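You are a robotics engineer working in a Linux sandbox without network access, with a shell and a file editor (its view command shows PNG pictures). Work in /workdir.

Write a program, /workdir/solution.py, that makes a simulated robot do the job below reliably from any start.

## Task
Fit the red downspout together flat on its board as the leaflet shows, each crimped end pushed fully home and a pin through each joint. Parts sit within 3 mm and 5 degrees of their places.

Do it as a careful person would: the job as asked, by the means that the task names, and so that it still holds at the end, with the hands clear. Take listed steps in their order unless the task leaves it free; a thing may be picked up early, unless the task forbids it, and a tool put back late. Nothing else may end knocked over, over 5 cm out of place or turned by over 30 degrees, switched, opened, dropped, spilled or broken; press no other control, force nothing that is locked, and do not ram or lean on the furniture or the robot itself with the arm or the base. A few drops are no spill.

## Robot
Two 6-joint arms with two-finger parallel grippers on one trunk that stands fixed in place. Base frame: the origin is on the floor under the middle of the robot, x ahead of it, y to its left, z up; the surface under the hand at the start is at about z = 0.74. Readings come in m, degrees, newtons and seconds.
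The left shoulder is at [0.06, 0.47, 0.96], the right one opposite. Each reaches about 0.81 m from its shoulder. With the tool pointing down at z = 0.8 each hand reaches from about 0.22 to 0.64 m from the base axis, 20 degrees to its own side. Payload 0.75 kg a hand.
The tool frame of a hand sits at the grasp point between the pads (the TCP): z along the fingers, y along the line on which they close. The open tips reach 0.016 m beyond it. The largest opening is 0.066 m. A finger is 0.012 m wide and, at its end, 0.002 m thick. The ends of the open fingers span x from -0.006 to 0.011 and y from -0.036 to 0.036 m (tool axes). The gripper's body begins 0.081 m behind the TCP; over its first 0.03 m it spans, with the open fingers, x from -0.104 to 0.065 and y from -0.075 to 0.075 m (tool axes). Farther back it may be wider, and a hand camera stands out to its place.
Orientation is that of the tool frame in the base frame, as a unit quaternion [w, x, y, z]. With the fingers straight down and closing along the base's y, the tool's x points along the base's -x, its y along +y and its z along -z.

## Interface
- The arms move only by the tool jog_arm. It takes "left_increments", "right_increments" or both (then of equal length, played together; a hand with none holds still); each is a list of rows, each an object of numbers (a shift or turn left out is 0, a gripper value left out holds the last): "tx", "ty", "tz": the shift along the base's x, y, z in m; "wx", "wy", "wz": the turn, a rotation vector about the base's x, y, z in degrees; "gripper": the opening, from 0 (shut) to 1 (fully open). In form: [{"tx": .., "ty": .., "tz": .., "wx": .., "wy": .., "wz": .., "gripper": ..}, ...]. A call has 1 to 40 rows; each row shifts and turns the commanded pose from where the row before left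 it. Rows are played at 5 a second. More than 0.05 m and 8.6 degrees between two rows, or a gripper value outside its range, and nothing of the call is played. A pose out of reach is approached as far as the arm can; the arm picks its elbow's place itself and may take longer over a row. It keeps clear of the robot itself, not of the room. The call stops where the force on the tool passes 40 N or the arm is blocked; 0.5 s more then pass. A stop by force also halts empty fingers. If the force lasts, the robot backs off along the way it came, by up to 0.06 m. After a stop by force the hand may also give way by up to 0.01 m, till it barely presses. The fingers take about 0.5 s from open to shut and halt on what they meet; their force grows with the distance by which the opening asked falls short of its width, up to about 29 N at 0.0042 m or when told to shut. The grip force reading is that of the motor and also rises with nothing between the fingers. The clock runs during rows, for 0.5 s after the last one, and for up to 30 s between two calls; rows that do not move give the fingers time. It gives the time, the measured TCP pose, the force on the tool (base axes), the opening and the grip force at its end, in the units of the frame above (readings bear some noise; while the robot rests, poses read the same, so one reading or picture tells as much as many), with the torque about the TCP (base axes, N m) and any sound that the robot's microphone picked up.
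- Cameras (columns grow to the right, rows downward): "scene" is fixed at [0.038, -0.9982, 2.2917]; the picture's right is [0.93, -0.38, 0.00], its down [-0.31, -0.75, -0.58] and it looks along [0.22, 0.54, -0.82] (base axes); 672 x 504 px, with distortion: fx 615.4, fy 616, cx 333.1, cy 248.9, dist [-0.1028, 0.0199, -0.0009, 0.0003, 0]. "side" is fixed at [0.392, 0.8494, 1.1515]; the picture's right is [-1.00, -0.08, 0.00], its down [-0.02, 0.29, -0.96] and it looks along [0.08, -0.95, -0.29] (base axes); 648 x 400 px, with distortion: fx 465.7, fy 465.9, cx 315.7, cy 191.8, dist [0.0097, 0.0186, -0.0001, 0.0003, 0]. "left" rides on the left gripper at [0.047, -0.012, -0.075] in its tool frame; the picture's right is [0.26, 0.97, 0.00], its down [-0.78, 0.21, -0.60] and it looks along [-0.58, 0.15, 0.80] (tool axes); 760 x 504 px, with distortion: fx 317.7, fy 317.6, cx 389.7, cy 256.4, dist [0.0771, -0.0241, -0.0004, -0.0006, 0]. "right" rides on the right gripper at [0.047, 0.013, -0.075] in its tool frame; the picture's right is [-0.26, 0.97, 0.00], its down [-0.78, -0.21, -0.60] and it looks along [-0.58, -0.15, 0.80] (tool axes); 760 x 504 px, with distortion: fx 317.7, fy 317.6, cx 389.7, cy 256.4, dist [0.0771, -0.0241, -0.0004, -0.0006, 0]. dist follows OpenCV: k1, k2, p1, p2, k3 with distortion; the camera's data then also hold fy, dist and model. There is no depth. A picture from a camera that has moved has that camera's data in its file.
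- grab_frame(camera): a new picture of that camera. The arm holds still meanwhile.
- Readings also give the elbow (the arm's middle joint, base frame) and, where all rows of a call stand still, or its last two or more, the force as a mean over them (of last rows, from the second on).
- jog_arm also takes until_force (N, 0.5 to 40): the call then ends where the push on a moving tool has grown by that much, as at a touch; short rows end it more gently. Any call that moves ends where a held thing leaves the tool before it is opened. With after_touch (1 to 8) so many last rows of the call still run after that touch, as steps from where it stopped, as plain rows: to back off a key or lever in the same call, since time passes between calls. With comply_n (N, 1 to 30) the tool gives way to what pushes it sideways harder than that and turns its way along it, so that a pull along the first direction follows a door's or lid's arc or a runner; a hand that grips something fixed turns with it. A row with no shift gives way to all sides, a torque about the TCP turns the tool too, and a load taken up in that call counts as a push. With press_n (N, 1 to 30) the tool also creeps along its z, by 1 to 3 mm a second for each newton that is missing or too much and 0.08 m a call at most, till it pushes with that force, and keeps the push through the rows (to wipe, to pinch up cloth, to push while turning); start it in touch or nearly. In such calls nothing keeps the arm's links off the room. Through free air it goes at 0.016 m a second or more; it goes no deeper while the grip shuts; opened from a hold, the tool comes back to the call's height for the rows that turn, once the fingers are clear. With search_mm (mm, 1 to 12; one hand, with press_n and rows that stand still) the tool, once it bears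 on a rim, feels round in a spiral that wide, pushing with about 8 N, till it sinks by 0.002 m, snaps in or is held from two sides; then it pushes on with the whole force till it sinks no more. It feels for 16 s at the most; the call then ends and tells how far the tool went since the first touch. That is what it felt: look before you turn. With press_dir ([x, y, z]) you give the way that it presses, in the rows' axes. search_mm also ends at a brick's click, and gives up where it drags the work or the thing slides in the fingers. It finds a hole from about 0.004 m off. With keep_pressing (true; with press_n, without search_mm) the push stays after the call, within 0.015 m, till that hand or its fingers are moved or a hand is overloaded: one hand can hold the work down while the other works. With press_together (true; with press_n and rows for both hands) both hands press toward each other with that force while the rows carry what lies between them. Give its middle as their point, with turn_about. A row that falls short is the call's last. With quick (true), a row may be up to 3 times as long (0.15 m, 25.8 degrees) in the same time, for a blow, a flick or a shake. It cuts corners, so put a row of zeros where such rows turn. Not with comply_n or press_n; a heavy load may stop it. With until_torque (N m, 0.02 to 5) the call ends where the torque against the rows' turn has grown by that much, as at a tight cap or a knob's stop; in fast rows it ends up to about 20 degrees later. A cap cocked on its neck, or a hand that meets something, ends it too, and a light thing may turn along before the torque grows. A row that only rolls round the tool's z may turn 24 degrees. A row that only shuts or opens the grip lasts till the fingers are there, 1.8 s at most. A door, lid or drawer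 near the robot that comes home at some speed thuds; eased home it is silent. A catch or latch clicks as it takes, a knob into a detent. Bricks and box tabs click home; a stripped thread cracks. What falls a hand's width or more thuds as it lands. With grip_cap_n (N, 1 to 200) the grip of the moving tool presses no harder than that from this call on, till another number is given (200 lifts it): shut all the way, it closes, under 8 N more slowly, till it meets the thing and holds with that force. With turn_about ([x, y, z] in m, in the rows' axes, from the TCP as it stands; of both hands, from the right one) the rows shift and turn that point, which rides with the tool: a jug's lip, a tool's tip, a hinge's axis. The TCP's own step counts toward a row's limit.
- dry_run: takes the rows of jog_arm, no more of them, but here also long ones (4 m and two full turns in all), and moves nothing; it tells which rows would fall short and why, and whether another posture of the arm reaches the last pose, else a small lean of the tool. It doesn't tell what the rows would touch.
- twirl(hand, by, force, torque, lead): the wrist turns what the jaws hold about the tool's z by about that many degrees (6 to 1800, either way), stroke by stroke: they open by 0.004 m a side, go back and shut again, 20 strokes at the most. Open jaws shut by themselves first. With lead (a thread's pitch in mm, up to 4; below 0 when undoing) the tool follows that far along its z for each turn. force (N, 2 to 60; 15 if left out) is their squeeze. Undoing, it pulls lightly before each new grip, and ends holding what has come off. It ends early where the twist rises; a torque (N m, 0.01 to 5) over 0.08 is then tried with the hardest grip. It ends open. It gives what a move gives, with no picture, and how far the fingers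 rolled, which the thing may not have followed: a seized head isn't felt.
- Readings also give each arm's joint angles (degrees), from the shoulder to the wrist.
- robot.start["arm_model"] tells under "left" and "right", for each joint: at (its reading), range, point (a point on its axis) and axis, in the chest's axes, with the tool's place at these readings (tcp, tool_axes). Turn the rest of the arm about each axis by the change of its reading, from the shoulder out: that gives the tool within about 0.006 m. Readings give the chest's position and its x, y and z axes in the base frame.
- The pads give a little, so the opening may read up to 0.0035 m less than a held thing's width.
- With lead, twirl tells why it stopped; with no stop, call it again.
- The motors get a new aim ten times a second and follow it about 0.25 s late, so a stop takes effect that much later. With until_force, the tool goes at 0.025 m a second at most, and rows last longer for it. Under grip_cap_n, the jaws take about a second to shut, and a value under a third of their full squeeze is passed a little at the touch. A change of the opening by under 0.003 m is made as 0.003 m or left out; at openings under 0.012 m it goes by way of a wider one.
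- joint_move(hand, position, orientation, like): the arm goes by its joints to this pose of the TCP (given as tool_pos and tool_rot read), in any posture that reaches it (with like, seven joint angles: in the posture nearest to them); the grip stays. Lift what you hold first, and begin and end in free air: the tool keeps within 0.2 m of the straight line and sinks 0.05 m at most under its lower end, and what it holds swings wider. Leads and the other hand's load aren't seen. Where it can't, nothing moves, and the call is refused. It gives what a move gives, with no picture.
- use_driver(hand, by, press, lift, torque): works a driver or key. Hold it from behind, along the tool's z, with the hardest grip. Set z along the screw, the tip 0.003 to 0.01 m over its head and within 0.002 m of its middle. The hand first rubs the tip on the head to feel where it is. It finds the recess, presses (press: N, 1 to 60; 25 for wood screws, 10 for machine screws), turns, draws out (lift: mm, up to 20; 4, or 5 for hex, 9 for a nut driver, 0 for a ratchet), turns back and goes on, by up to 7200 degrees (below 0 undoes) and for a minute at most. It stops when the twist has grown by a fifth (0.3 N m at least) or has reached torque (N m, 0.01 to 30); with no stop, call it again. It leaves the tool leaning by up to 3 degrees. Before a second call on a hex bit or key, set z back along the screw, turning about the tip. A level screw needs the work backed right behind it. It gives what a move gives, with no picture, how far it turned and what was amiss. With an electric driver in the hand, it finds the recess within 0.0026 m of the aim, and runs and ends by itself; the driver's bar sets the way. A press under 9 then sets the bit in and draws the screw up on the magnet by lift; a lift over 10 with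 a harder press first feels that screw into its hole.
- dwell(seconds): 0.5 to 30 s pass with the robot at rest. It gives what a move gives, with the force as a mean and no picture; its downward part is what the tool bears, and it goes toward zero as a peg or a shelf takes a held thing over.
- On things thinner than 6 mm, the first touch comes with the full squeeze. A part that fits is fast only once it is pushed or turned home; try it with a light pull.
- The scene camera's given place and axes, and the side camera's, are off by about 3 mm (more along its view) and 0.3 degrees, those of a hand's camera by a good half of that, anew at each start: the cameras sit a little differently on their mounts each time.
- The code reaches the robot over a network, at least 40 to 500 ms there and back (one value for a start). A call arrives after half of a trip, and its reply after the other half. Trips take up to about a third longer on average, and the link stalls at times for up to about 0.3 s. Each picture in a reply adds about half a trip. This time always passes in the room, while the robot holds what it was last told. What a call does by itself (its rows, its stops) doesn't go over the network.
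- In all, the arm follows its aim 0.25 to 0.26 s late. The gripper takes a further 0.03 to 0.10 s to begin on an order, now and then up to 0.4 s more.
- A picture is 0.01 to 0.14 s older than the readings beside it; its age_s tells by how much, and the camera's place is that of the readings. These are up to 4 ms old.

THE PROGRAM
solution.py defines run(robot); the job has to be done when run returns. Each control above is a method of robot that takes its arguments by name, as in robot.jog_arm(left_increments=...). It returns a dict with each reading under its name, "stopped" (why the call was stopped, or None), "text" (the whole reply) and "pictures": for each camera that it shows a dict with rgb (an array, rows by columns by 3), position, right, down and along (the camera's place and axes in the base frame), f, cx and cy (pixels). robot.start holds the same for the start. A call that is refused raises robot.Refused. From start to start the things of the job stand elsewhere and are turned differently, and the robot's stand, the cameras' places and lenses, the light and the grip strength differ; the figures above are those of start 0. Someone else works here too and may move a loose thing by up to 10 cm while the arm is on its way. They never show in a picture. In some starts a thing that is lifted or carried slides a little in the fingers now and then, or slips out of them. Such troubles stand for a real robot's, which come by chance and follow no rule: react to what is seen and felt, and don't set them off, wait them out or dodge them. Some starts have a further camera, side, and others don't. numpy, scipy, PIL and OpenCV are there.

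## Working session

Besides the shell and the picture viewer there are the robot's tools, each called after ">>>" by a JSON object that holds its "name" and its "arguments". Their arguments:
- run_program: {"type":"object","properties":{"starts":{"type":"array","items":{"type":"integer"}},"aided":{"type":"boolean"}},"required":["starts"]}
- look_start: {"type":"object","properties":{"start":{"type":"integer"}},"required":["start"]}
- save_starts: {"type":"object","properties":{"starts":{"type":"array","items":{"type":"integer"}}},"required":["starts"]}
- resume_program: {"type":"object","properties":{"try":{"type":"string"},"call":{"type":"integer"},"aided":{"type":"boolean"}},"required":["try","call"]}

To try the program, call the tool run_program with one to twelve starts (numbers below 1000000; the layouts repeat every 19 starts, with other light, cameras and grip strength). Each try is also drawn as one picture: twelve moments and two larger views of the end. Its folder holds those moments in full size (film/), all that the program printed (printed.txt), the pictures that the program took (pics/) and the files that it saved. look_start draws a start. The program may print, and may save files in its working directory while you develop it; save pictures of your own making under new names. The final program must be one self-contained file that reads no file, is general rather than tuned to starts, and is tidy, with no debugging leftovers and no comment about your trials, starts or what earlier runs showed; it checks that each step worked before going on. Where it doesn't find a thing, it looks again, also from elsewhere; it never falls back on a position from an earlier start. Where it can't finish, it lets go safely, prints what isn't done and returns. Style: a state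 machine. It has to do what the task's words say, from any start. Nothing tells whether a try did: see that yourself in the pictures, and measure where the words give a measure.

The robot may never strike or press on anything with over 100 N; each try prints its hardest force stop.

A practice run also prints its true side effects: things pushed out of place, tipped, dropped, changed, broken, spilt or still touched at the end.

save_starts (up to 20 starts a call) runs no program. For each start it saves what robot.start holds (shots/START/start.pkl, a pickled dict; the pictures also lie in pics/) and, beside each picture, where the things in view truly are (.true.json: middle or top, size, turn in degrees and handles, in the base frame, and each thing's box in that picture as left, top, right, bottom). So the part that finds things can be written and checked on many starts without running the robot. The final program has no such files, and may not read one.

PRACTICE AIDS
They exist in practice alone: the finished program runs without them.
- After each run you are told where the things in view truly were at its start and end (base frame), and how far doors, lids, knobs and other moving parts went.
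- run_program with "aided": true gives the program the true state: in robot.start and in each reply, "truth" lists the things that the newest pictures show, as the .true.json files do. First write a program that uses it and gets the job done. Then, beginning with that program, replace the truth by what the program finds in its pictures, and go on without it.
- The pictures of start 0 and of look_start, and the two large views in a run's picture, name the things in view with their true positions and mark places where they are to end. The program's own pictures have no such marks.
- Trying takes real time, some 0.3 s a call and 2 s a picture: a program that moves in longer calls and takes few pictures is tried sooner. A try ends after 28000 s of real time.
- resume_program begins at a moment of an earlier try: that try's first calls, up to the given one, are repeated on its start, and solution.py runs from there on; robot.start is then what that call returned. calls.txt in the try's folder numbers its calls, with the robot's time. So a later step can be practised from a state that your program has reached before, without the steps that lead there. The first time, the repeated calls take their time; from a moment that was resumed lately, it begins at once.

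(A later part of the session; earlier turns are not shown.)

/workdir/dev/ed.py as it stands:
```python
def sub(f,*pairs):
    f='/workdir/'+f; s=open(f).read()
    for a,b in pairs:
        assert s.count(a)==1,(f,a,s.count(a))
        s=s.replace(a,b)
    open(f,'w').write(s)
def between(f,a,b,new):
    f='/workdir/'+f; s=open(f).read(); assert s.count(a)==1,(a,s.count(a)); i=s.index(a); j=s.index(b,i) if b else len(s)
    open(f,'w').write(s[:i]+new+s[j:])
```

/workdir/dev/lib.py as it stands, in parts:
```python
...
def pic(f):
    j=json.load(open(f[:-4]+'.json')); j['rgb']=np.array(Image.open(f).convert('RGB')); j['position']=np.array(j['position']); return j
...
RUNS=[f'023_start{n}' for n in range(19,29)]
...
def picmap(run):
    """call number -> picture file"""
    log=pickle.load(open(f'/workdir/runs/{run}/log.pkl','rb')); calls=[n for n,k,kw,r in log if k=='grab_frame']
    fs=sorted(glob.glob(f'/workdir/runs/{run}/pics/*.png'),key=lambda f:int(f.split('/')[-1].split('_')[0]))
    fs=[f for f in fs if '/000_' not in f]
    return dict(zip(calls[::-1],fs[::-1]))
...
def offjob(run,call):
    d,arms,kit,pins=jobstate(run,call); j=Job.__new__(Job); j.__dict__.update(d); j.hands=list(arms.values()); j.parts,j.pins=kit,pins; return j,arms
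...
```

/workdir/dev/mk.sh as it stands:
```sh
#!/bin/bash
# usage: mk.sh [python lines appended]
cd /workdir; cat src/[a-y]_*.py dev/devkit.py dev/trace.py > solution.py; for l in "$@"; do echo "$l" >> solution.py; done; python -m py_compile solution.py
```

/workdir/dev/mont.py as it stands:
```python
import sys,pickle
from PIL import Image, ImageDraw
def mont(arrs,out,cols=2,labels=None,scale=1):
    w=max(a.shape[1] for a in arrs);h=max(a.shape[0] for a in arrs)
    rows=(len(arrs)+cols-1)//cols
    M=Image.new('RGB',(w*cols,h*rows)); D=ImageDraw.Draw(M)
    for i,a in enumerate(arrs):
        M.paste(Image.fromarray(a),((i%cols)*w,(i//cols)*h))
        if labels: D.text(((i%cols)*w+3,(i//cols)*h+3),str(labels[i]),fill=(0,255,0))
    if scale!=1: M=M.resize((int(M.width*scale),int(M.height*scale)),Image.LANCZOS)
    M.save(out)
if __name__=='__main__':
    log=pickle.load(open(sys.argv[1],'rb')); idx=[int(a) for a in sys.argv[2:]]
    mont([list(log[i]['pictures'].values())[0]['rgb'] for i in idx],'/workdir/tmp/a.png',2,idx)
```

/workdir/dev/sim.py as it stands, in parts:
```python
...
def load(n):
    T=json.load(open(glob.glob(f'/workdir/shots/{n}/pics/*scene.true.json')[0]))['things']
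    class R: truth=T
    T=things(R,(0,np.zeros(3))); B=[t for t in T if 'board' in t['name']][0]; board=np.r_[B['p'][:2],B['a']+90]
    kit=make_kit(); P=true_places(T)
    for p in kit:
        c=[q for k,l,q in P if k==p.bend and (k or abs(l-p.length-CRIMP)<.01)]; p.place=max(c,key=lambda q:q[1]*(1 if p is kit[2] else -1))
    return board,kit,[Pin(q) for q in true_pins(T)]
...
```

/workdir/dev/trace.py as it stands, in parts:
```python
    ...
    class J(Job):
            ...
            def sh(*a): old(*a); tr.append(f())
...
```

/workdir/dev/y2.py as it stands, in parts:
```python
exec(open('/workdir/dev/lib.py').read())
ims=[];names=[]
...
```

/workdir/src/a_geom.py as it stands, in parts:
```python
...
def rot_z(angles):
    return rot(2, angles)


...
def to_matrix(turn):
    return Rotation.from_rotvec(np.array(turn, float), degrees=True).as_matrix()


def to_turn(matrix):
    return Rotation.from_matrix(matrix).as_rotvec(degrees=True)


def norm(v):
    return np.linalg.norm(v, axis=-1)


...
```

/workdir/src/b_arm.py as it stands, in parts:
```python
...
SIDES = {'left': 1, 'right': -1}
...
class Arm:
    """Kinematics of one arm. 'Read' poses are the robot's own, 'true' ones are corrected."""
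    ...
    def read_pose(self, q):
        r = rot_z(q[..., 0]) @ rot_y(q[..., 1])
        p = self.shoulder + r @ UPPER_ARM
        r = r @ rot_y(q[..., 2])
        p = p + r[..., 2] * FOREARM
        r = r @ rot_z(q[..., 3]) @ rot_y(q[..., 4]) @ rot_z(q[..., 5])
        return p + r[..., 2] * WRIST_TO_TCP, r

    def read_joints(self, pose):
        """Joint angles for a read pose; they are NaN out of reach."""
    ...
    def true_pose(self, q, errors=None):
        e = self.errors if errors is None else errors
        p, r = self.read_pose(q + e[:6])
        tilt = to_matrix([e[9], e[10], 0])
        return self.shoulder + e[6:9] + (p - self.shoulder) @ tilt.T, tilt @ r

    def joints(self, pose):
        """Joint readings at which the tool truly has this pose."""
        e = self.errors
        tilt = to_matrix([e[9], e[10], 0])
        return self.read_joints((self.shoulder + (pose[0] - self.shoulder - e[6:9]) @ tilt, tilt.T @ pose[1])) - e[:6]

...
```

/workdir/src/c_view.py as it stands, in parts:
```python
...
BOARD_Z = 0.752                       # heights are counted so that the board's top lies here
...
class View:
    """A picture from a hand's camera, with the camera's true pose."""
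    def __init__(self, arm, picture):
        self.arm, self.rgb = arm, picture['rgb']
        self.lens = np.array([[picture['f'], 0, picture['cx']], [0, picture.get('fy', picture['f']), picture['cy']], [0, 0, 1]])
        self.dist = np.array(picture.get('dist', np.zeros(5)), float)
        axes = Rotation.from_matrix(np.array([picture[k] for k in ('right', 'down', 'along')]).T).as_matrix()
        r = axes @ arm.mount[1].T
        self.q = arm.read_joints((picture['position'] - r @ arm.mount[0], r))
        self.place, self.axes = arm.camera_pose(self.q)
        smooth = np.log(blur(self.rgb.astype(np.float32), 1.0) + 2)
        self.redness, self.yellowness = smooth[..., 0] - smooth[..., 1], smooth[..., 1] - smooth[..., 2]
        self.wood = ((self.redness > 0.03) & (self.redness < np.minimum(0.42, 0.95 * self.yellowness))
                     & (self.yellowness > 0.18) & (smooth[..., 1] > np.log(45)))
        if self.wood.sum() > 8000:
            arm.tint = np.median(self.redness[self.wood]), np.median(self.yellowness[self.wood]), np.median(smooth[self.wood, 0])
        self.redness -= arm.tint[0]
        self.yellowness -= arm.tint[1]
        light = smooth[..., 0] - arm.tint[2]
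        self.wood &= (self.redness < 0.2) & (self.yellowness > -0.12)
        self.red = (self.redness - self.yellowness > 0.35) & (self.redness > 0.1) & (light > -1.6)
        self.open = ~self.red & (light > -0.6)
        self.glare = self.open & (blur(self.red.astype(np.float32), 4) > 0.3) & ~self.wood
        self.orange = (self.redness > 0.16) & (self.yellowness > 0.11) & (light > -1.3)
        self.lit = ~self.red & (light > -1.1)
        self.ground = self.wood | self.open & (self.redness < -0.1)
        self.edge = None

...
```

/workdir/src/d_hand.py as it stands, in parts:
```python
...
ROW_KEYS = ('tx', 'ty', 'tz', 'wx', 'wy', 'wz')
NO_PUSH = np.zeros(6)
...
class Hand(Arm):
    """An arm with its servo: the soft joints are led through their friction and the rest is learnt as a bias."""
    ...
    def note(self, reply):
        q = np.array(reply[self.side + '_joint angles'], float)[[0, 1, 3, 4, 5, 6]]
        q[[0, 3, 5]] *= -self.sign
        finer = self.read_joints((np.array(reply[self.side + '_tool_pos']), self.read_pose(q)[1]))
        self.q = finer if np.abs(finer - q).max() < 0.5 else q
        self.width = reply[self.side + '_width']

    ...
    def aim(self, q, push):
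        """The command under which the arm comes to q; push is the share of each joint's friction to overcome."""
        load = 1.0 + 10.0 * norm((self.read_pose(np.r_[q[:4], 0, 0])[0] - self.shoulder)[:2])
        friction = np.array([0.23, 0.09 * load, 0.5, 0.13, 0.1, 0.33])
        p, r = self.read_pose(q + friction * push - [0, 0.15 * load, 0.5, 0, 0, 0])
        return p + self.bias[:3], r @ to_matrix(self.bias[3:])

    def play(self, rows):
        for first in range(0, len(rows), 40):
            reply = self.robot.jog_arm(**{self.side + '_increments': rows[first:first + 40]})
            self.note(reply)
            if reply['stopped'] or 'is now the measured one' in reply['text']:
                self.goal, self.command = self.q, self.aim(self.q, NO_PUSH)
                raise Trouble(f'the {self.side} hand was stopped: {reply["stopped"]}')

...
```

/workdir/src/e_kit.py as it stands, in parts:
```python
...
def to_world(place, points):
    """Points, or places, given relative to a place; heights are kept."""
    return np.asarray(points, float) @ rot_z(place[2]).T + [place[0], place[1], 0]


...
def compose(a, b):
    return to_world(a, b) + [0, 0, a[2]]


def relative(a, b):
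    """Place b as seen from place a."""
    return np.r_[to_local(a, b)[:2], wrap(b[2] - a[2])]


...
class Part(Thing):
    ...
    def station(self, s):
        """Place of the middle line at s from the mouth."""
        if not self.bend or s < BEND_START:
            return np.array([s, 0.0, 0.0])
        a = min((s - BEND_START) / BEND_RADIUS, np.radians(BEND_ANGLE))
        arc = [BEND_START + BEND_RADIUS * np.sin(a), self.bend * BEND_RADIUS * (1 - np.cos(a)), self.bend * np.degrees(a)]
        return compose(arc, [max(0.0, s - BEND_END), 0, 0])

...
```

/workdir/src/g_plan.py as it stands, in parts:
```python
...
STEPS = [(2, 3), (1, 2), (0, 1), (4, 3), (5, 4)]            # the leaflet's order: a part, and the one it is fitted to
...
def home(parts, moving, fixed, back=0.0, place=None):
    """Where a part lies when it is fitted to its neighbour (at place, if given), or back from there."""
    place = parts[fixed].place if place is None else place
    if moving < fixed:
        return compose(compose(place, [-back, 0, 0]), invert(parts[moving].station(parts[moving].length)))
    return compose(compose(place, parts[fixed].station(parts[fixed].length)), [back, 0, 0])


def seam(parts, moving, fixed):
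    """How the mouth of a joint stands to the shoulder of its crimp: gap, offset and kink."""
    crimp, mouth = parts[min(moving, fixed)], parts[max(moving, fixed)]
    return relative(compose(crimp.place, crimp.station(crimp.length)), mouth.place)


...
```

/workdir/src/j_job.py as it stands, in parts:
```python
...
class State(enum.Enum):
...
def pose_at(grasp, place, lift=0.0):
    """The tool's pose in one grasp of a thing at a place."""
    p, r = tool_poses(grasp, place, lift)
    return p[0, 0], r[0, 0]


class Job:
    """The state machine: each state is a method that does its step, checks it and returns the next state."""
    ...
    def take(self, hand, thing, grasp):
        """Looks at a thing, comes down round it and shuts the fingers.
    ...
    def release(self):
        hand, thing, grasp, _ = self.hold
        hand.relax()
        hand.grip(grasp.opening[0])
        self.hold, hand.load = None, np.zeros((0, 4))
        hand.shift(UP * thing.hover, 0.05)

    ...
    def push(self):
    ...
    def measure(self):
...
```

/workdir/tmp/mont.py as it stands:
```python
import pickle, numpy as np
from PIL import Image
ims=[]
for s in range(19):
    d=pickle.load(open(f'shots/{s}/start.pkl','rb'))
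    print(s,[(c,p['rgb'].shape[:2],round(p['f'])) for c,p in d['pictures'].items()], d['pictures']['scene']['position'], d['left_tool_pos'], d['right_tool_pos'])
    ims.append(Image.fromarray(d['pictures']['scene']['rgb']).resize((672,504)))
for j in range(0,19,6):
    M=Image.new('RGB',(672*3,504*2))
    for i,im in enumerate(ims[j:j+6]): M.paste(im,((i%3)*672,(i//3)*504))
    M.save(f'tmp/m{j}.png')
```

```bash
cd /workdir; cat > dev/pushes.py <<'E'
exec(open('/workdir/dev/lib.py').read())
import re
for run in sys.argv[1:]:
    txt=open(f'/workdir/runs/{run}/printed.txt').read().split('\n'); log={n:(k,kw,r) for n,k,kw,r in pickle.load(open(f'/workdir/runs/{run}/log.pkl','rb'))}
    jobs=sorted(int(f.split('job')[-1][:-4]) for f in glob.glob(f'/workdir/runs/{run}/job*.pkl'))
    for i,l in enumerate(txt):
        m=re.match(r'(\d+) \[\d+s\] PUSH (\w) (\w+) lean(\S+) .*cost(\S+)',l)
        if not m: continue
        n0,nm,side=int(m[1]),m[2],m[3]; h=[re.match(r'\s+held (\d+)',x) for x in txt[i+1:i+4]]; h=[x for x in h if x]
        if not h: continue
        n1=int(h[0][1]); j,arms=offjob(run,n0); mv='BSALCM'.index(nm); step=[s for s in STEPS if s[0]==mv][0]
        nx=[x for x in jobs if x>n1]
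        if not nx: continue
        j2,_=offjob(run,nx[0]); hs=pickle.load(open(f'/workdir/runs/{run}/job{n0}.pkl','rb'))[1]
        class R: start=None
        crimp=j.parts[min(step)]; ax=compose(crimp.place,crimp.station(crimp.length)); sg=1 if step[0]<step[1] else -1
        part=j.parts[mv]; nose=to_world(part.place,np.r_[part.station(part.length*(sg>0))[:2],BOARD_Z]); tr=[]
        for n in range(n1,n1+20):
            k,kw,r=log[n]
            if k!='jog_arm' or r[side+'_width']>.06: break
            R.start=r; hd=Hand(side,R); hd.errors=[x for x in hs if x['side']==side][0]['errors']; p,M=hd.pose
            if n==n1: loc=(nose-p)@M; M0=M
            d=(p+M@loc-nose)@rot_z(ax[2])*1e3; t=to_turn(M@M0.T)@rot_z(ax[2]); tr.append((d[0]*sg,d[1],d[2],t[2],t[1]*sg))
        tr=np.array(tr); g0=j.measured.get(step,np.nan)*1e3; s0=seam(j.parts,*step)
        f0,f1=j.parts[step[1]],j2.parts[step[1]]
        if f1.place is None or j2.parts[mv].place is None: continue
        e0,e1=(compose(f.place,f.station(f.length*(sg<0))) for f in(f0,f1)); sh=relative(e0,e1)*[1e3*sg,1e3,1]
        g1=j2.measured.get(step,seam(j2.parts,*step)[0])*1e3
        print(run[-3:],n0,nm,'lean%3s'%m[4],'c',m[5],'gap %4.1f->%4.1f'%(g0,g1),'off %.1f'%(s0[1]*1e3),'shove',sh.round(1),'| go',tr[1:,0].round().astype(int),'z',tr[1:,2].round(1),'lat',(tr[1:,1]-sg*s0[1]*1e3).round(1))
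E
python dev/pushes.py 028_start10{0,1,2,3,4,5,6,8,9} | sed 's/  */ /g' | awk '{ if ($0 ~ /gap (3|4)[0-9]\./) print }'
```

```text
100 122 A lean 25 c 5.0 gap 38.6->17.7 off -0.6 shove [18.7 0.5 0. ] | go [ 4 4 3 6 28 31 41 42 39 39] z [ 1.6 1. 1.7 3.2 1.6 1. 1.2 2.5 -0.7 -0.7] lat [ 1.5 0. 0.8 1.1 3. -0.2 1. -0.2 0. -0.5]
101 87 A lean 0 c 4.5 gap 39.8->23.0 off 0.2 shove [23.8 2.8 -1.8] | go [ 4 4 26 29 41 41 41 41] z [2.2 2. 2.6 0.8 1.6 1.2 0. 0. ] lat [1. 2.4 3.7 2.7 2.1 2.3 0.3 0.5]
102 165 A lean 0 c 4.5 gap 40.2->15.0 off -2.6 shove [16.7 0.7 0.7] | go [ 5 4 8 9 29 30 43 42 41 41] z [-0.2 -0.3 -0.1 0.1 8.1 -0.6 0.4 0. 2.3 2.1] lat [ 5. 2.9 -0.1 -0.7 4.6 1.5 0.5 -1.1 1.8 1.7]
102 235 S lean 0 c 0.2 gap 39.8-> 0.7 off -0.2 shove [ 2.8 0.7 -0.2] | go [ 8 6 8 5 29 31 42 41 41 41] z [ 3.1 0.7 3.3 0.1 0.7 0.7 1.2 -0.1 0.1 0.2] lat [-1. 0.4 0. 1. 2.4 0.8 -0.6 1.3 1.3 1.2]
102 286 B lean 12 c 2.0 gap 37.2-> 2.5 off 2.5 shove [ 4.2 -0.7 1.1] | go [ 6 5 4 4 25 30 37 39 39 40] z [ 2.6 1.2 -0.1 -0. 2.5 2.2 2.5 0.9 0.6 0.6] lat [-2. -0. 3. 0.4 1.1 0.6 0.1 -0.8 0.6 0.8]
102 359 C lean-25 c 2.5 gap 36.7-> 0.1 off 2.9 shove [-0.3 -1.2 -0.1] | go [-1 4 28 28 37 37] z [ 0. 2. 3. -0.1 1.5 1.5] lat [ 1.9 -0.4 0.7 -0.7 0. 0.1]
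102 400 M lean 0 c 0.1 gap 42.7-> 2.1 off -2.8 shove [ 3. 0.6 -0. ] | go [13 10 9 10 32 34 44 44 44] z [2.6 0.3 0.6 2.4 1. 2.1 1.6 1.5 1.5] lat [-0.6 0.5 0.5 0.8 2. 0.9 1.7 1.6 1.7]
103 85 A lean 25 c 5.0 gap 38.8->15.8 off 0.2 shove [17.5 2.3 -0.1] | go [ 4 5 5 6 28 30 39 42 40 40] z [ 5.2 3.1 -0.5 -0.2 3.3 -0.6 -1.3 2.3 1.1 1.4] lat [ 0.7 1.8 0.8 1. 3.2 -1.2 -1.1 0.7 -0.3 -0. ]
103 255 S lean 12 c 0.4 gap 38.9->29.5 off 2.3 shove [35.7 15.6 -8.5] | go [ 8 9 6 5 27 30 40 40 40 41] z [ 1.9 1.9 0.1 2. 2.7 0.1 2.4 -0.5 -0.3 -0.2] lat [-1.4 -1.2 -1.3 -0.2 -1.8 -0.8 -2.5 -0.5 -0.4 -0.5]
103 374 S lean 25 c 0.6 gap 37.3->14.8 off -2.0 shove [16. 1. -3.1] | go [ 6 5 4 4 25 29 39 39 38 39] z [1.4 0. 0.2 0.8 2.2 2.3 1.2 0.3 0.2 0.7] lat [-0.4 -0.3 -0.9 -1. -0.1 -0.8 -1.4 0.4 0.1 -0.9]
103 447 B lean 12 c 2.1 gap 37.8-> 2.5 off -0.4 shove [ 5.1 -0.4 1.4] | go [ 3 6 5 5 29 29 36 40 41 40] z [2. 0.1 0.3 3.6 1.2 1. 1.8 1.7 0.2 0.3] lat [ 1.5 0. -0. -0.5 -1. -0.1 0.2 -0.1 -0.7 -0.7]
104 98 A lean 0 c 4.5 gap 40.7->16.2 off -1.4 shove [17.7 0.5 0.3] | go [ 6 7 9 8 31 31 42 42] z [-0.3 0. 0. -0.1 3.5 0.7 1.2 1.2] lat [ 1.9 1.5 -1.1 -0.3 2.5 -0.9 0.8 0.7]
104 212 S lean 0 c 0.2 gap 40.1-> 1.7 off 1.9 shove [ 3.2 1.3 -0.4] | go [ 6 9 9 8 28 32 41 43 41 40] z [ 2.9 3.2 2.9 2.5 -0.1 0.1 0.4 0.9 1.2 1.1] lat [-1.8 0.5 0.9 0.4 -1.3 1.3 0.9 -0.1 0.2 1. ]
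104 297 B lean 12 c 2.0 gap 38.8-> 0.0 off 1.8 shove [ 0.3 1.3 -0.5] | go [ 3 6 29 31 39 41 42 41] z [1.3 1.2 0.2 1.3 0.4 0.8 1.8 1.9] lat [-0.8 -0.6 0.8 -1.3 -2. 0.4 0.9 1.4]
104 341 C lean-12 c 2.5 gap 37.8-> 8.4 off 4.5 shove [10.6 -4.2 -1.8] | go [ 5 4 4 5 22 33 43 42 40 40] z [ 1.9 -0.4 -0.1 2.4 2.8 0. -0.2 2.1 -0.4 -0.2] lat [ 1.8 0.7 -0.8 0.4 2.5 -1.6 -2.4 -2.9 -2. -1.9]
104 476 M lean 0 c 0.1 gap 40.4-> 0.0 off -1.8 shove [-0.1 -0.8 -0.7] | go [ 6 9 7 30 40 42 42] z [0.3 2.1 1. 1.2 0.9 0.9 0.9] lat [-1.9 -1.4 -1.5 -0.9 -0.5 -0.9 -0.8]
105 104 A lean 25 c 5.0 gap 35.5-> 4.8 off -1.5 shove [ 5.8 0.6 -0.8] | go [ 2 5 3 3 24 28 35 40 38 38] z [-0.1 0.7 -0.1 0.1 0. 2.5 2. 1.1 -0.2 -0.2] lat [-1.5 -1.7 -1. -0.9 -1.3 1.8 0.1 1.2 -0. -0.1]
105 191 S lean 12 c 0.4 gap 38.8-> 4.2 off 3.5 shove [37.5 13.8 -8.3] | go [ 6 28 31 43 41 41 40] z [ 1.5 2.3 2.6 2.7 -0.3 1.4 0.9] lat [ 0.4 -3.3 -0.5 0.2 -0. 1.4 1.5]
106 91 A lean 25 c 3.3 gap 41.3-> 0.8 off -2.4 shove [ 2.2 -1. 0.7] | go [ 6 9 8 8 32 31 42 42 43 43] z [ 7. 2.9 3.6 0.3 -0.1 -1.2 4.1 0.8 3.4 3.4] lat [-0.9 -0.3 -1. -2.6 -1. -1.7 -0.7 -2. -1. -1.8]
106 196 S lean 0 c 0.2 gap 39.9-> 0.8 off -0.8 shove [ 2.4 1.2 -0.6] | go [ 5 8 31 32 41 41] z [1.8 1.6 0.2 0.6 1.3 1.5] lat [0.2 0.4 2. 0.2 1.3 1.2]
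106 237 B lean 12 c 2.0 gap 33.8-> 0.1 off -0.7 shove [ 0.4 2.9 -1.4] | go [ 1 1 24 26 35 36 34 35] z [2.1 1. 1.1 1.6 0.4 0.2 0.2 0.4] lat [-0.3 -0.6 -1. 0. 1.2 0.5 2.3 1.9]
106 284 C lean-35 c 3.1 gap 41.9-> 0.1 off 0.6 shove [ 1.3 0.3 -0.3] | go [ 6 6 7 13 36 36 41 43 43] z [ 7.7 -0.3 -0.1 3.1 5.4 -0.1 1.3 1.5 2.2] lat [ 1.4 1.1 2.6 -2.2 0.6 -0.2 1.5 1.7 2.6]
106 329 M lean 0 c 0.1 gap 40.3->24.8 off -1.1 shove [29.6 11.6 6. ] | go [ 7 7 7 30 31 42 42 44 44] z [0.4 0.1 0.7 0.9 2.3 1.8 2.3 2.3 2.2] lat [-0.9 0.4 1.1 2.8 1.4 -0.2 1.2 2.2 2.2]
106 482 M lean 0 c 0.1 gap 43.9-> 0.1 off 0.6 shove [ 1.6 0. -0.2] | go [11 33 37 45 45] z [2.4 0.6 2.3 0.9 0.9] lat [-0.1 0.2 0.9 1. 1. ]
108 99 A lean 0 c 4.5 gap 40.7-> 0.1 off -3.0 shove [0.1 1.6 0.1] | go [ 5 8 7 7 30 34 41 41 41] z [ 1.1 0.2 0.1 -0.1 0.3 3.8 3. 0.4 0.9] lat [0.2 1.1 1.3 0.7 0.6 2.3 0.1 0.4 1.2]
109 104 A lean 12 c 4.7 gap 39.8-> 0.0 off 0.5 shove [-0.2 -1.4 1.6] | go [ 8 9 7 7 27 29 40 42 42 42] z [-0.1 -0.2 -0.3 1.3 3.3 4.1 5.7 0.3 0.5 0.5] lat [ 0.1 0.2 -0.5 -0.5 2.7 -0.7 -0.3 0.5 0.7 0.7]
109 167 S lean 0 c 0.2 gap 38.3-> 0.6 off 0.5 shove [ 1.7 0.8 -0.5] | go [ 3 5 30 31 38 39 39] z [ 1.7 1. -0.2 -0.5 1.3 1.3 1.5] lat [-1.2 -0.2 0.8 1.7 1.9 1. 1. ]
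109 215 B lean 12 c 2.0 gap 38.5->29.0 off -1.0 shove [30.1 4.2 -4.3] | go [ 8 6 3 6 28 38 41 40 40] z [ 3.3 0.2 -0.3 2.1 1.2 1.9 1.8 1.5 1.6] lat [-1.9 1.7 2. 2.7 2.1 1.7 1.5 3. 3. ]
109 401 B lean 12 c 2.0 gap 40.6->-0.5 off 0.9 shove [ 0.8 0.1 -2.4] | go [ 7 10 6 9 30 33 42 42] z [ 2.9 4.3 -0.1 2.2 0.1 3.1 2.3 2.4] lat [-0.9 -1.5 0.2 -1. 0.7 0.3 -0.3 -0.4]
109 581 C lean-35 c 3.1 gap 41.6-> 6.2 off -0.3 shove [7.2 0.7 0.4] | go [ 9 9 30 32 42 42 42 42] z [ 0.4 1. 3.3 0.1 0.9 1.2 -0.5 -0.4] lat [0.1 0.2 1.1 1.5 0.8 1.3 0. 0.3]
109 675 M lean 0 c 0.1 gap 39.4->15.2 off -2.5 shove [18.3 0. 1.8] | go [ 6 8 7 5 27 31 42 42 42 42] z [ 0.7 1.6 0. -0.3 0.9 1.6 2.6 1.4 1.6 1.6] lat [-0. -1.1 0.6 1.1 2.9 1.2 3.2 2.2 1.7 1.7]
```

```bash
cd /workdir; cat > dev/fric.py <<'E'
exec(open('/workdir/dev/lib.py').read())
import json
def moves(run,side):
    log=pickle.load(open(f'/workdir/runs/{run}/log.pkl','rb'))
    class R: start=None
    first=[r for n,k,kw,r in log if k=='jog_arm'][0]
    out=[]; cmd=None
    for n,k,kw,r in log:
        if k!='jog_arm' or side+'_increments' not in kw:
            if k=='jog_arm' and cmd is None: R.start=r; h=Hand(side,R); cmd=h.command; q0=h.q
            continue
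        if cmd is None:
            st=pickle.load(open(f'/workdir/runs/{run}/start.pkl','rb')) if 0 else None
            R.start=r; h=Hand(side,R); cmd='late'
        rows=kw[side+'_increments']; h.note(r); out.append((n,rows,h.q.copy(),h.width,r))
    return h,out
def chain(run,side):
    h,out=moves(run,side)
    # commands relative to the first move's end, assumed at aim(q)
    res=[]; cmd=h.aim(out[0][2],NO_PUSH); last=out[0][2]
    for n,rows,q,w,r in out[1:]:
        cs=[cmd]
        for row in rows:
            d=np.array([row.get(k,0) for k in ROW_KEYS]); cmd=(cmd[0]+d[:3],to_matrix(d[3:])@cmd[1]); cs.append(cmd)
        qs=h.read_joints(tuple(map(np.array,zip(*cs))))
        if 'tx' in rows[-1] and len(rows)!=40: res.append(dict(n=n,qs=qs,q=q,last=last,w=w,F=r[side+'_force']))
        last=q
    return h,res
def load(h,q): return 1+10*norm((h.read_pose(np.r_[q[:4],0,0])[0]-h.shoulder)[:2])
def jac(h,q):
    p,r=h.read_pose(q); J=[]
    for e in np.eye(6)*.01:
        p2,r2=h.read_pose(q+e); J.append(np.r_[p2-p,to_turn(r.T@r2)]/.01)
    return np.array(J).T
if __name__=='__main__':
  for run in sys.argv[1:]:
    for side in SIDES:
        h,res=chain(run,side); A=[];b=[];who=[]
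        for m in res:
            if m['w']<.06 or not np.isfinite(m['qs']).all() or h.read_pose(m['q'])[0][2]<.84: continue
            d=np.sign(m['qs'][-2]-m['qs'][-1]); big=(np.abs(m['q']-m['last'])>1.5)&(np.abs(m['qs'][-2]-m['qs'][-1])>.7*np.array([.23,.09*load(h,m['q']),.5,.13,.1,.33]))
            Ji=np.linalg.inv(jac(h,m['q'])); ld=load(h,m['q'])
            for j in np.flatnonzero(big):
                a=np.zeros(24); a[j]=d[j]*(ld if j==1 else 1); a[6+j]=1; a[12+j]=ld-6 if j in(1,2) else 0; a[18:]=Ji[j]; A.append(a); b.append(m['qs'][-2][j]-m['q'][j]); who.append(j)
        A,b,who=map(np.array,(A,b,who))
        if len(b)<60: continue
        x=np.linalg.solve(A.T@A+np.diag([1e-6]*6+[.01]*12+[10]*3+[.001]*3),A.T@b); e=b-A@x
        print(run[-3:],side[0],len(b),'f',x[:6].round(3),'c',x[6:12].round(2),'ld',x[13:15].round(2),'res',np.array([e[who==j].std() for j in range(6)]).round(2))
E
python dev/fric.py 028_start10{0,1,2,3,4,5,6,7,8,9}
```

```text
100 l 360 f [0.277 0.108 0.569 0.19  0.201 0.271] c [ 0.22 -0.26 -0.69  0.11 -0.19  0.05] ld [-0.44  0.07] res [0.2  0.45 0.63 0.21 0.33 0.25]
100 r 369 f [0.251 0.088 0.458 0.135 0.098 0.351] c [-0.04 -0.52 -0.63  0.05  0.   -0.  ] ld [-0.31 -0.08] res [0.15 0.22 0.3  0.2  0.27 0.21]
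101 l 403 f [0.244 0.101 0.522 0.19  0.14  0.248] c [-0.01 -0.44 -0.72  0.05  0.08 -0.01] ld [-0.33 -0.05] res [0.13 0.25 0.36 0.18 0.27 0.21]
101 r 262 f [0.228 0.085 0.395 0.186 0.026 0.274] c [ 0.07 -0.75 -0.52  0.03  0.01  0.  ] ld [-0.22 -0.04] res [0.14 0.32 0.43 0.15 0.29 0.18]
102 l 612 f [0.328 0.093 0.346 0.155 0.073 0.319] c [ 0.1  -0.81 -0.64 -0.01  0.2  -0.01] ld [-0.31 -0.01] res [0.14 0.27 0.43 0.2  0.35 0.26]
102 r 473 f [0.303 0.094 0.38  0.194 0.111 0.312] c [ 0.14 -0.67 -0.47 -0.07 -0.09 -0.01] ld [-0.24 -0.09] res [0.2  0.32 0.56 0.21 0.37 0.26]
103 l 700 f [0.174 0.095 0.356 0.241 0.12  0.318] c [ 0.05 -0.4  -0.54  0.07 -0.14  0.  ] ld [-0.29 -0.14] res [0.19 0.3  0.52 0.23 0.37 0.37]
103 r 349 f [0.307 0.087 0.478 0.192 0.104 0.302] c [-0.05 -0.35 -0.69 -0.04 -0.12 -0.  ] ld [-0.31 -0.06] res [0.18 0.22 0.33 0.21 0.25 0.28]
104 l 583 f [0.289 0.097 0.535 0.199 0.129 0.388] c [-0.03 -0.7  -0.62  0.04  0.11  0.02] ld [-0.3  -0.03] res [0.12 0.25 0.37 0.21 0.29 0.2 ]
104 r 347 f [0.261 0.092 0.478 0.165 0.098 0.345] c [ 0.08 -0.74 -0.41  0.   -0.14  0.01] ld [-0.23 -0.04] res [0.12 0.22 0.41 0.17 0.32 0.19]
105 l 432 f [0.26  0.104 0.522 0.191 0.132 0.284] c [ 0.12 -0.61 -0.76  0.04  0.07  0.03] ld [-0.38  0.06] res [0.17 0.33 0.51 0.21 0.31 0.26]
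105 r 300 f [0.249 0.091 0.486 0.147 0.079 0.227] c [-0.07 -0.52 -0.65  0.04 -0.01 -0.04] ld [-0.27 -0.07] res [0.17 0.31 0.51 0.15 0.33 0.21]
106 l 595 f [0.2   0.097 0.409 0.173 0.103 0.329] c [ 0.   -0.54 -0.41  0.   -0.25  0.  ] ld [-0.27 -0.06] res [0.18 0.23 0.42 0.17 0.34 0.22]
106 r 377 f [0.261 0.099 0.49  0.164 0.064 0.38 ] c [-0.1  -0.51 -0.68  0.05 -0.08 -0.04] ld [-0.32 -0.01] res [0.15 0.25 0.37 0.2  0.31 0.25]
107 l 289 f [0.311 0.086 0.435 0.174 0.016 0.242] c [-0.04 -0.78 -0.66 -0.    0.23 -0.01] ld [-0.27 -0.01] res [0.19 0.28 0.46 0.32 0.34 0.35]
107 r 264 f [0.385 0.087 0.34  0.151 0.021 0.392] c [ 0.01 -0.82 -0.59  0.05  0.15 -0.02] ld [-0.25 -0.02] res [0.18 0.28 0.38 0.17 0.31 0.26]
108 l 402 f [0.277 0.09  0.457 0.177 0.077 0.293] c [-0.05 -0.53 -0.58 -0.04  0.01  0.01] ld [-0.3  -0.08] res [0.16 0.33 0.55 0.16 0.36 0.19]
108 r 287 f [0.316 0.092 0.395 0.133 0.026 0.318] c [-0.01 -0.55 -0.48  0.04 -0.1  -0.03] ld [-0.3  -0.04] res [0.16 0.24 0.33 0.18 0.24 0.18]
109 l 803 f [0.257 0.097 0.411 0.211 0.098 0.288] c [ 0.05 -0.49 -0.43 -0.02 -0.18  0.  ] ld [-0.31 -0.1 ] res [0.15 0.31 0.44 0.2  0.35 0.24]
109 r 448 f [0.261 0.102 0.479 0.197 0.136 0.317] c [-0.17 -0.37 -0.73  0.06 -0.06 -0.02] ld [-0.33 -0.04] res [0.19 0.31 0.51 0.29 0.3  0.29]
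```

```bash
cd /workdir; python - <<'E'
import sys; sys.path.insert(0,'dev')
from ed import *
sub('src/c_view.py',("""        self.wood = ((self.redness > 0.03) & (self.redness < np.minimum(0.42, 0.95 * self.yellowness))
                     & (self.yellowness > 0.18) & (smooth[..., 1] > np.log(45)))
""","""        self.wood = ((self.redness > 0.03) & (self.redness < np.minimum(0.42, self.yellowness + 0.08))
                     & (self.yellowness > 0.18) & (smooth[..., 1] > np.log(45)))
"""))
E
cat > dev/y3.py <<'E'
exec(open('/workdir/dev/lib.py').read())
# board colour in first survey pictures of all runs
for run in [f'028_start{n}' for n in range(100,110)]+RUNS:
    fs=sorted(glob.glob(f'runs/{run}/pics/*.png'),key=lambda f:int(f.split('/')[-1].split('_')[0])); out=[]
    for side in SIDES:
        f=[f for f in fs if side in f and '/000_' not in f][3]; a=Arm(side); v=View(a,pic(f)); out+=[np.round(a.tint[:2],2),int(np.exp(a.tint[2]))]
    print(run,*out)
E
python dev/y3.py
cat > dev/e1.py <<'E'
def xpush(self):
    hand,part=self.move.hand,self.move.thing
    held=self.take(hand,part,self.move.grasp); gap=self.measured[self.step]; shut=seam(self.parts,*self.step)[0]-gap
    crimp=self.parts[min(self.step)]; ax=rot_z(compose(crimp.place,crimp.station(crimp.length))[2])
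    def go(back,lift):
        q=hand.joints(pose_at(held,home(self.parts,*self.step,shut+back),lift)); push=np.tanh((q-hand.goal)/.02)
        aim=hand.aim(q,push); shift,turn=aim[0]-hand.command[0],to_turn(aim[1]@hand.command[1].T); hand.command=aim; hand.goal=q
        hand.play([dict(zip(ROW_KEYS,map(float,np.r_[shift,turn])))]+[{}])
        g,p=hand.true_pose(q),hand.pose
        print('   %4.1f %4.1f'%(back*1e3,lift*1e3),'err',((p[0]-g[0])@ax*1e3).round(1),(to_turn(p[1]@g[1].T)@ax).round(1),'dq',(hand.q-q).round(2),'push',push.round(1))
    for lift in (.008,-.002):
        for b in list(np.arange(.04,.066,.003))+list(np.arange(.064,.039,-.003)): go(b,lift)
    for b in np.arange(.037,-.003,-.003): go(b,-.002)
    self.pushes[self.step]+=1; self.measured.clear(); part.place=home(self.parts,*self.step,shut); self.release()
    self.measure(); print('gap',self.measured,seam(self.parts,*self.step),self.parts[self.step[1]].place)
    return State.END
Job.push=xpush
E
bash dev/mk.sh "RESUME=('028_start101',87)" "$(cat dev/e1.py)"
```

```text
028_start100 [0.2 0.3] 192 [0.18 0.29] 154
028_start101 [0.26 0.3 ] 169 [0.25 0.32] 157
028_start102 [0.12 0.29] 144 [0.21 0.34] 169
028_start103 [0.2  0.32] 187 [0.2 0.3] 183
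028_start104 [0.23 0.35] 134 [0.23 0.35] 173
028_start105 [0.22 0.31] 142 [0.17 0.26] 167
028_start106 [0.24 0.35] 192 [0.22 0.33] 169
028_start107 [0.19 0.29] 174 [0.19 0.3 ] 172
028_start108 [0.19 0.3 ] 176 [0.2  0.31] 149
028_start109 [0.22 0.28] 152 [0.24 0.33] 155
023_start19 [0.17 0.31] 158 [0.17 0.27] 177
023_start20 [0.21 0.31] 179 [0.2  0.31] 170
023_start21 [0.2  0.32] 187 [0.21 0.34] 137
023_start22 [0.23 0.37] 178 [0.19 0.32] 140
023_start23 [0.24 0.35] 163 [0.23 0.34] 219
023_start24 [0.17 0.28] 118 [0.19 0.31] 147
023_start25 [0.17 0.3 ] 199 [0.23 0.31] 196
023_start26 [0.17 0.3 ] 156 [0.17 0.3 ] 155
023_start27 [0.19 0.29] 173 [0.19 0.32] 153
023_start28 [0.19 0.31] 192 [0.08 0.25] 185
```

>>> {"name": "resume_program", "arguments": {"try": "028_start101", "call": 87, "aided": true}}

```text
start 101: the program ran to its end; ended at 710 s after 327 calls; force stops 0; side effects: none; picture: runs/029_start101/film.png
truly, at the start (base frame, m): red elbow middle [0.389, 0.452, 0.792], turned -165.0 degrees; short red pipe middle [0.45, 0.02, 0.792], turned -168.0 degrees; red elbow middle [0.581, 0.455, 0.792], turned -15.0 degrees; long red pipe middle [0.632, 0.072, 0.792], turned -90.0 degrees; red elbow middle [0.596, -0.249, 0.792], turned -90.0 degrees; medium red pipe middle [0.394, -0.237, 0.792], turned -23.0 degrees; sheet pin middle [0.408, 0.199, 0.758], turned -104.0 degrees; sheet pin middle [0.568, 0.003, 0.759], turned 136.0 degrees; sheet pin middle [0.572, -0.027, 0.758], turned 44.0 degrees; sheet pin middle [0.43, 0.263, 0.758], turned -109.0 degrees; sheet pin middle [0.491, 0.13, 0.758], turned 152.0 degrees; downspout kit board middle [0.497, 0.111, 0.755], turned -90.0 degrees
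truly, at the end (base frame, m): red elbow middle [0.389, 0.452, 0.792], turned -165.0 degrees; short red pipe middle [0.45, 0.02, 0.792], turned -168.0 degrees; red elbow middle [0.619, 0.18, 0.792], turned -19.0 degrees; long red pipe middle [0.629, 0.033, 0.792], turned -97.0 degrees; red elbow middle [0.596, -0.249, 0.792], turned -90.0 degrees; medium red pipe middle [0.394, -0.237, 0.792], turned -23.0 degrees; sheet pin middle [0.408, 0.199, 0.758], turned -104.0 degrees; sheet pin middle [0.568, 0.003, 0.759], turned 136.0 degrees; sheet pin middle [0.572, -0.027, 0.758], turned 44.0 degrees; sheet pin middle [0.364, 0.236, 0.758], turned -91.0 degrees; sheet pin middle [0.491, 0.129, 0.758], turned 152.0 degrees; downspout kit board middle [0.497, 0.111, 0.755], turned -90.0 degrees; downspout leaflet middle [0.917, 0.21, 0.873], turned -75.0 degrees
-1.   1.  -1.   0.2  1.  -1. ]
   46.0 -2.0 err [-0.8 -0.2  2. ] [-0.1 -0.   0.3] dq [ 0.09 -0.2  -0.02 -0.06  0.29 -0.17] push [-1.   1.  -1.   0.2  1.  -1. ]
   43.0 -2.0 err [-0.1 -0.6  1.7] [-0.2  0.1  0.3] dq [-0.02 -0.14 -0.06  0.04  0.38 -0.28] push [-1.   1.  -1.   0.2  1.  -1. ]
   40.0 -2.0 err [-1.2 -0.8  1.7] [-0.2  0.1  0.3] dq [ 0.09 -0.26  0.17  0.03  0.27 -0.18] push [-1.   1.  -1.   0.2  1.  -1. ]
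   37.0 -2.0 err [-1.   0.3  1.8] [-0.   0.1  0.3] dq [ 0.07 -0.08 -0.2   0.13  0.36 -0.3 ] push [-1.   1.  -1.   0.2  1.  -1. ]
   34.0 -2.0 err [0.  0.2 1.8] [-0.   0.1  0.2] dq [-0.04 -0.03 -0.3   0.13  0.42 -0.3 ] push [-1.   1.  -1.   0.2  1.  -1. ]
   31.0 -2.0 err [ 0.  -0.2  1.8] [-0.   0.1 -0.1] dq [-0.05 -0.13 -0.11  0.12  0.32 -0.01] push [-1.   1.  -1.   0.2  1.  -1. ]
   28.0 -2.0 err [ 0.5 -0.1  1.9] [ 0.   0.1 -0.2] dq [-0.09 -0.15 -0.08  0.11  0.22  0.07] push [-1.   1.  -1.   0.2  1.  -1. ]
   25.0 -2.0 err [-1.6 -0.1  1.6] [-0.   0.1  0.1] dq [ 0.11 -0.22  0.11  0.11  0.2  -0.03] push [-1.   1.  -1.   0.2  1.  -1. ]
   22.0 -2.0 err [-2.4  0.8  1.8] [-0.   0.2  0.3] dq [ 0.19 -0.07 -0.21  0.21  0.38 -0.16] push [-1.   1.  -1.   0.2  1.  -1. ]
   19.0 -2.0 err [-2.7  1.4  1.8] [0.1 0.2 0.4] dq [ 0.24 -0.05 -0.26  0.2   0.31 -0.21] push [-1.   1.  -1.   0.2  1.  -1. ]
   16.0 -2.0 err [-0.7  0.6  1.8] [0.1 0.3 0.1] dq [-0.01 -0.06 -0.24  0.3   0.3  -0.15] push [-1.   1.  -1.   0.2  1.  -1. ]
   13.0 -2.0 err [-1.6 -0.   1.7] [0.1 0.3 0.1] dq [ 0.05 -0.31  0.26  0.29  0.04 -0.08] push [-1.   1.  -1.   0.2  1.  -1. ]
   10.0 -2.0 err [0.  0.3 1.7] [0.2 0.2 0. ] dq [-0.09 -0.15 -0.05  0.29  0.09 -0.21] push [-1.   1.  -1.   0.2  1.  -1. ]
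    7.0 -2.0 err [-1.2  1.   1.8] [0.2 0.3 0.1] dq [ 0.02 -0.11 -0.13  0.38  0.14 -0.2 ] push [-1.   1.  -1.   0.2  1.  -1. ]
    4.0 -2.0 err [-1.3  0.6  2. ] [0.2 0.3 0.1] dq [ 0.01 -0.23  0.07  0.38  0.06 -0.21] push [-1.   1.  -1.   0.2  1.  -1. ]
    1.0 -2.0 err [-1.6  1.   1.7] [0.2 0.3 0.2] dq [ 0.07 -0.13 -0.09  0.37  0.13 -0.25] push [-1.   1.  -1.   0.2  1.  -1. ]
   -2.0 -2.0 err [-0.9  2.1  1.8] [0.4 0.3 0.2] dq [ 0.01  0.12 -0.59  0.47  0.28 -0.31] push [-1.   1.  -1.   0.2  1.  -1. ]
     seen 413 A[ 2.1 -1.8 -0.8] moved[ 0. -0.  0.] L[ 1.4  2.4 -0.4] moved[ 0.1  0.1 -0. ]
gap {(2, 3): np.float64(0.00626142822371343)} [ 0.0063  0.0013 -2.5595] [  0.6329   0.1401 263.334 ]
TRUE seams [ 8.2 -0.8 -3. ] [-182.5 -186.3  149. ] [382.9 135.2 -78. ] [143.7  30.    7. ] [ 207.5 -132.6  142. ]
```

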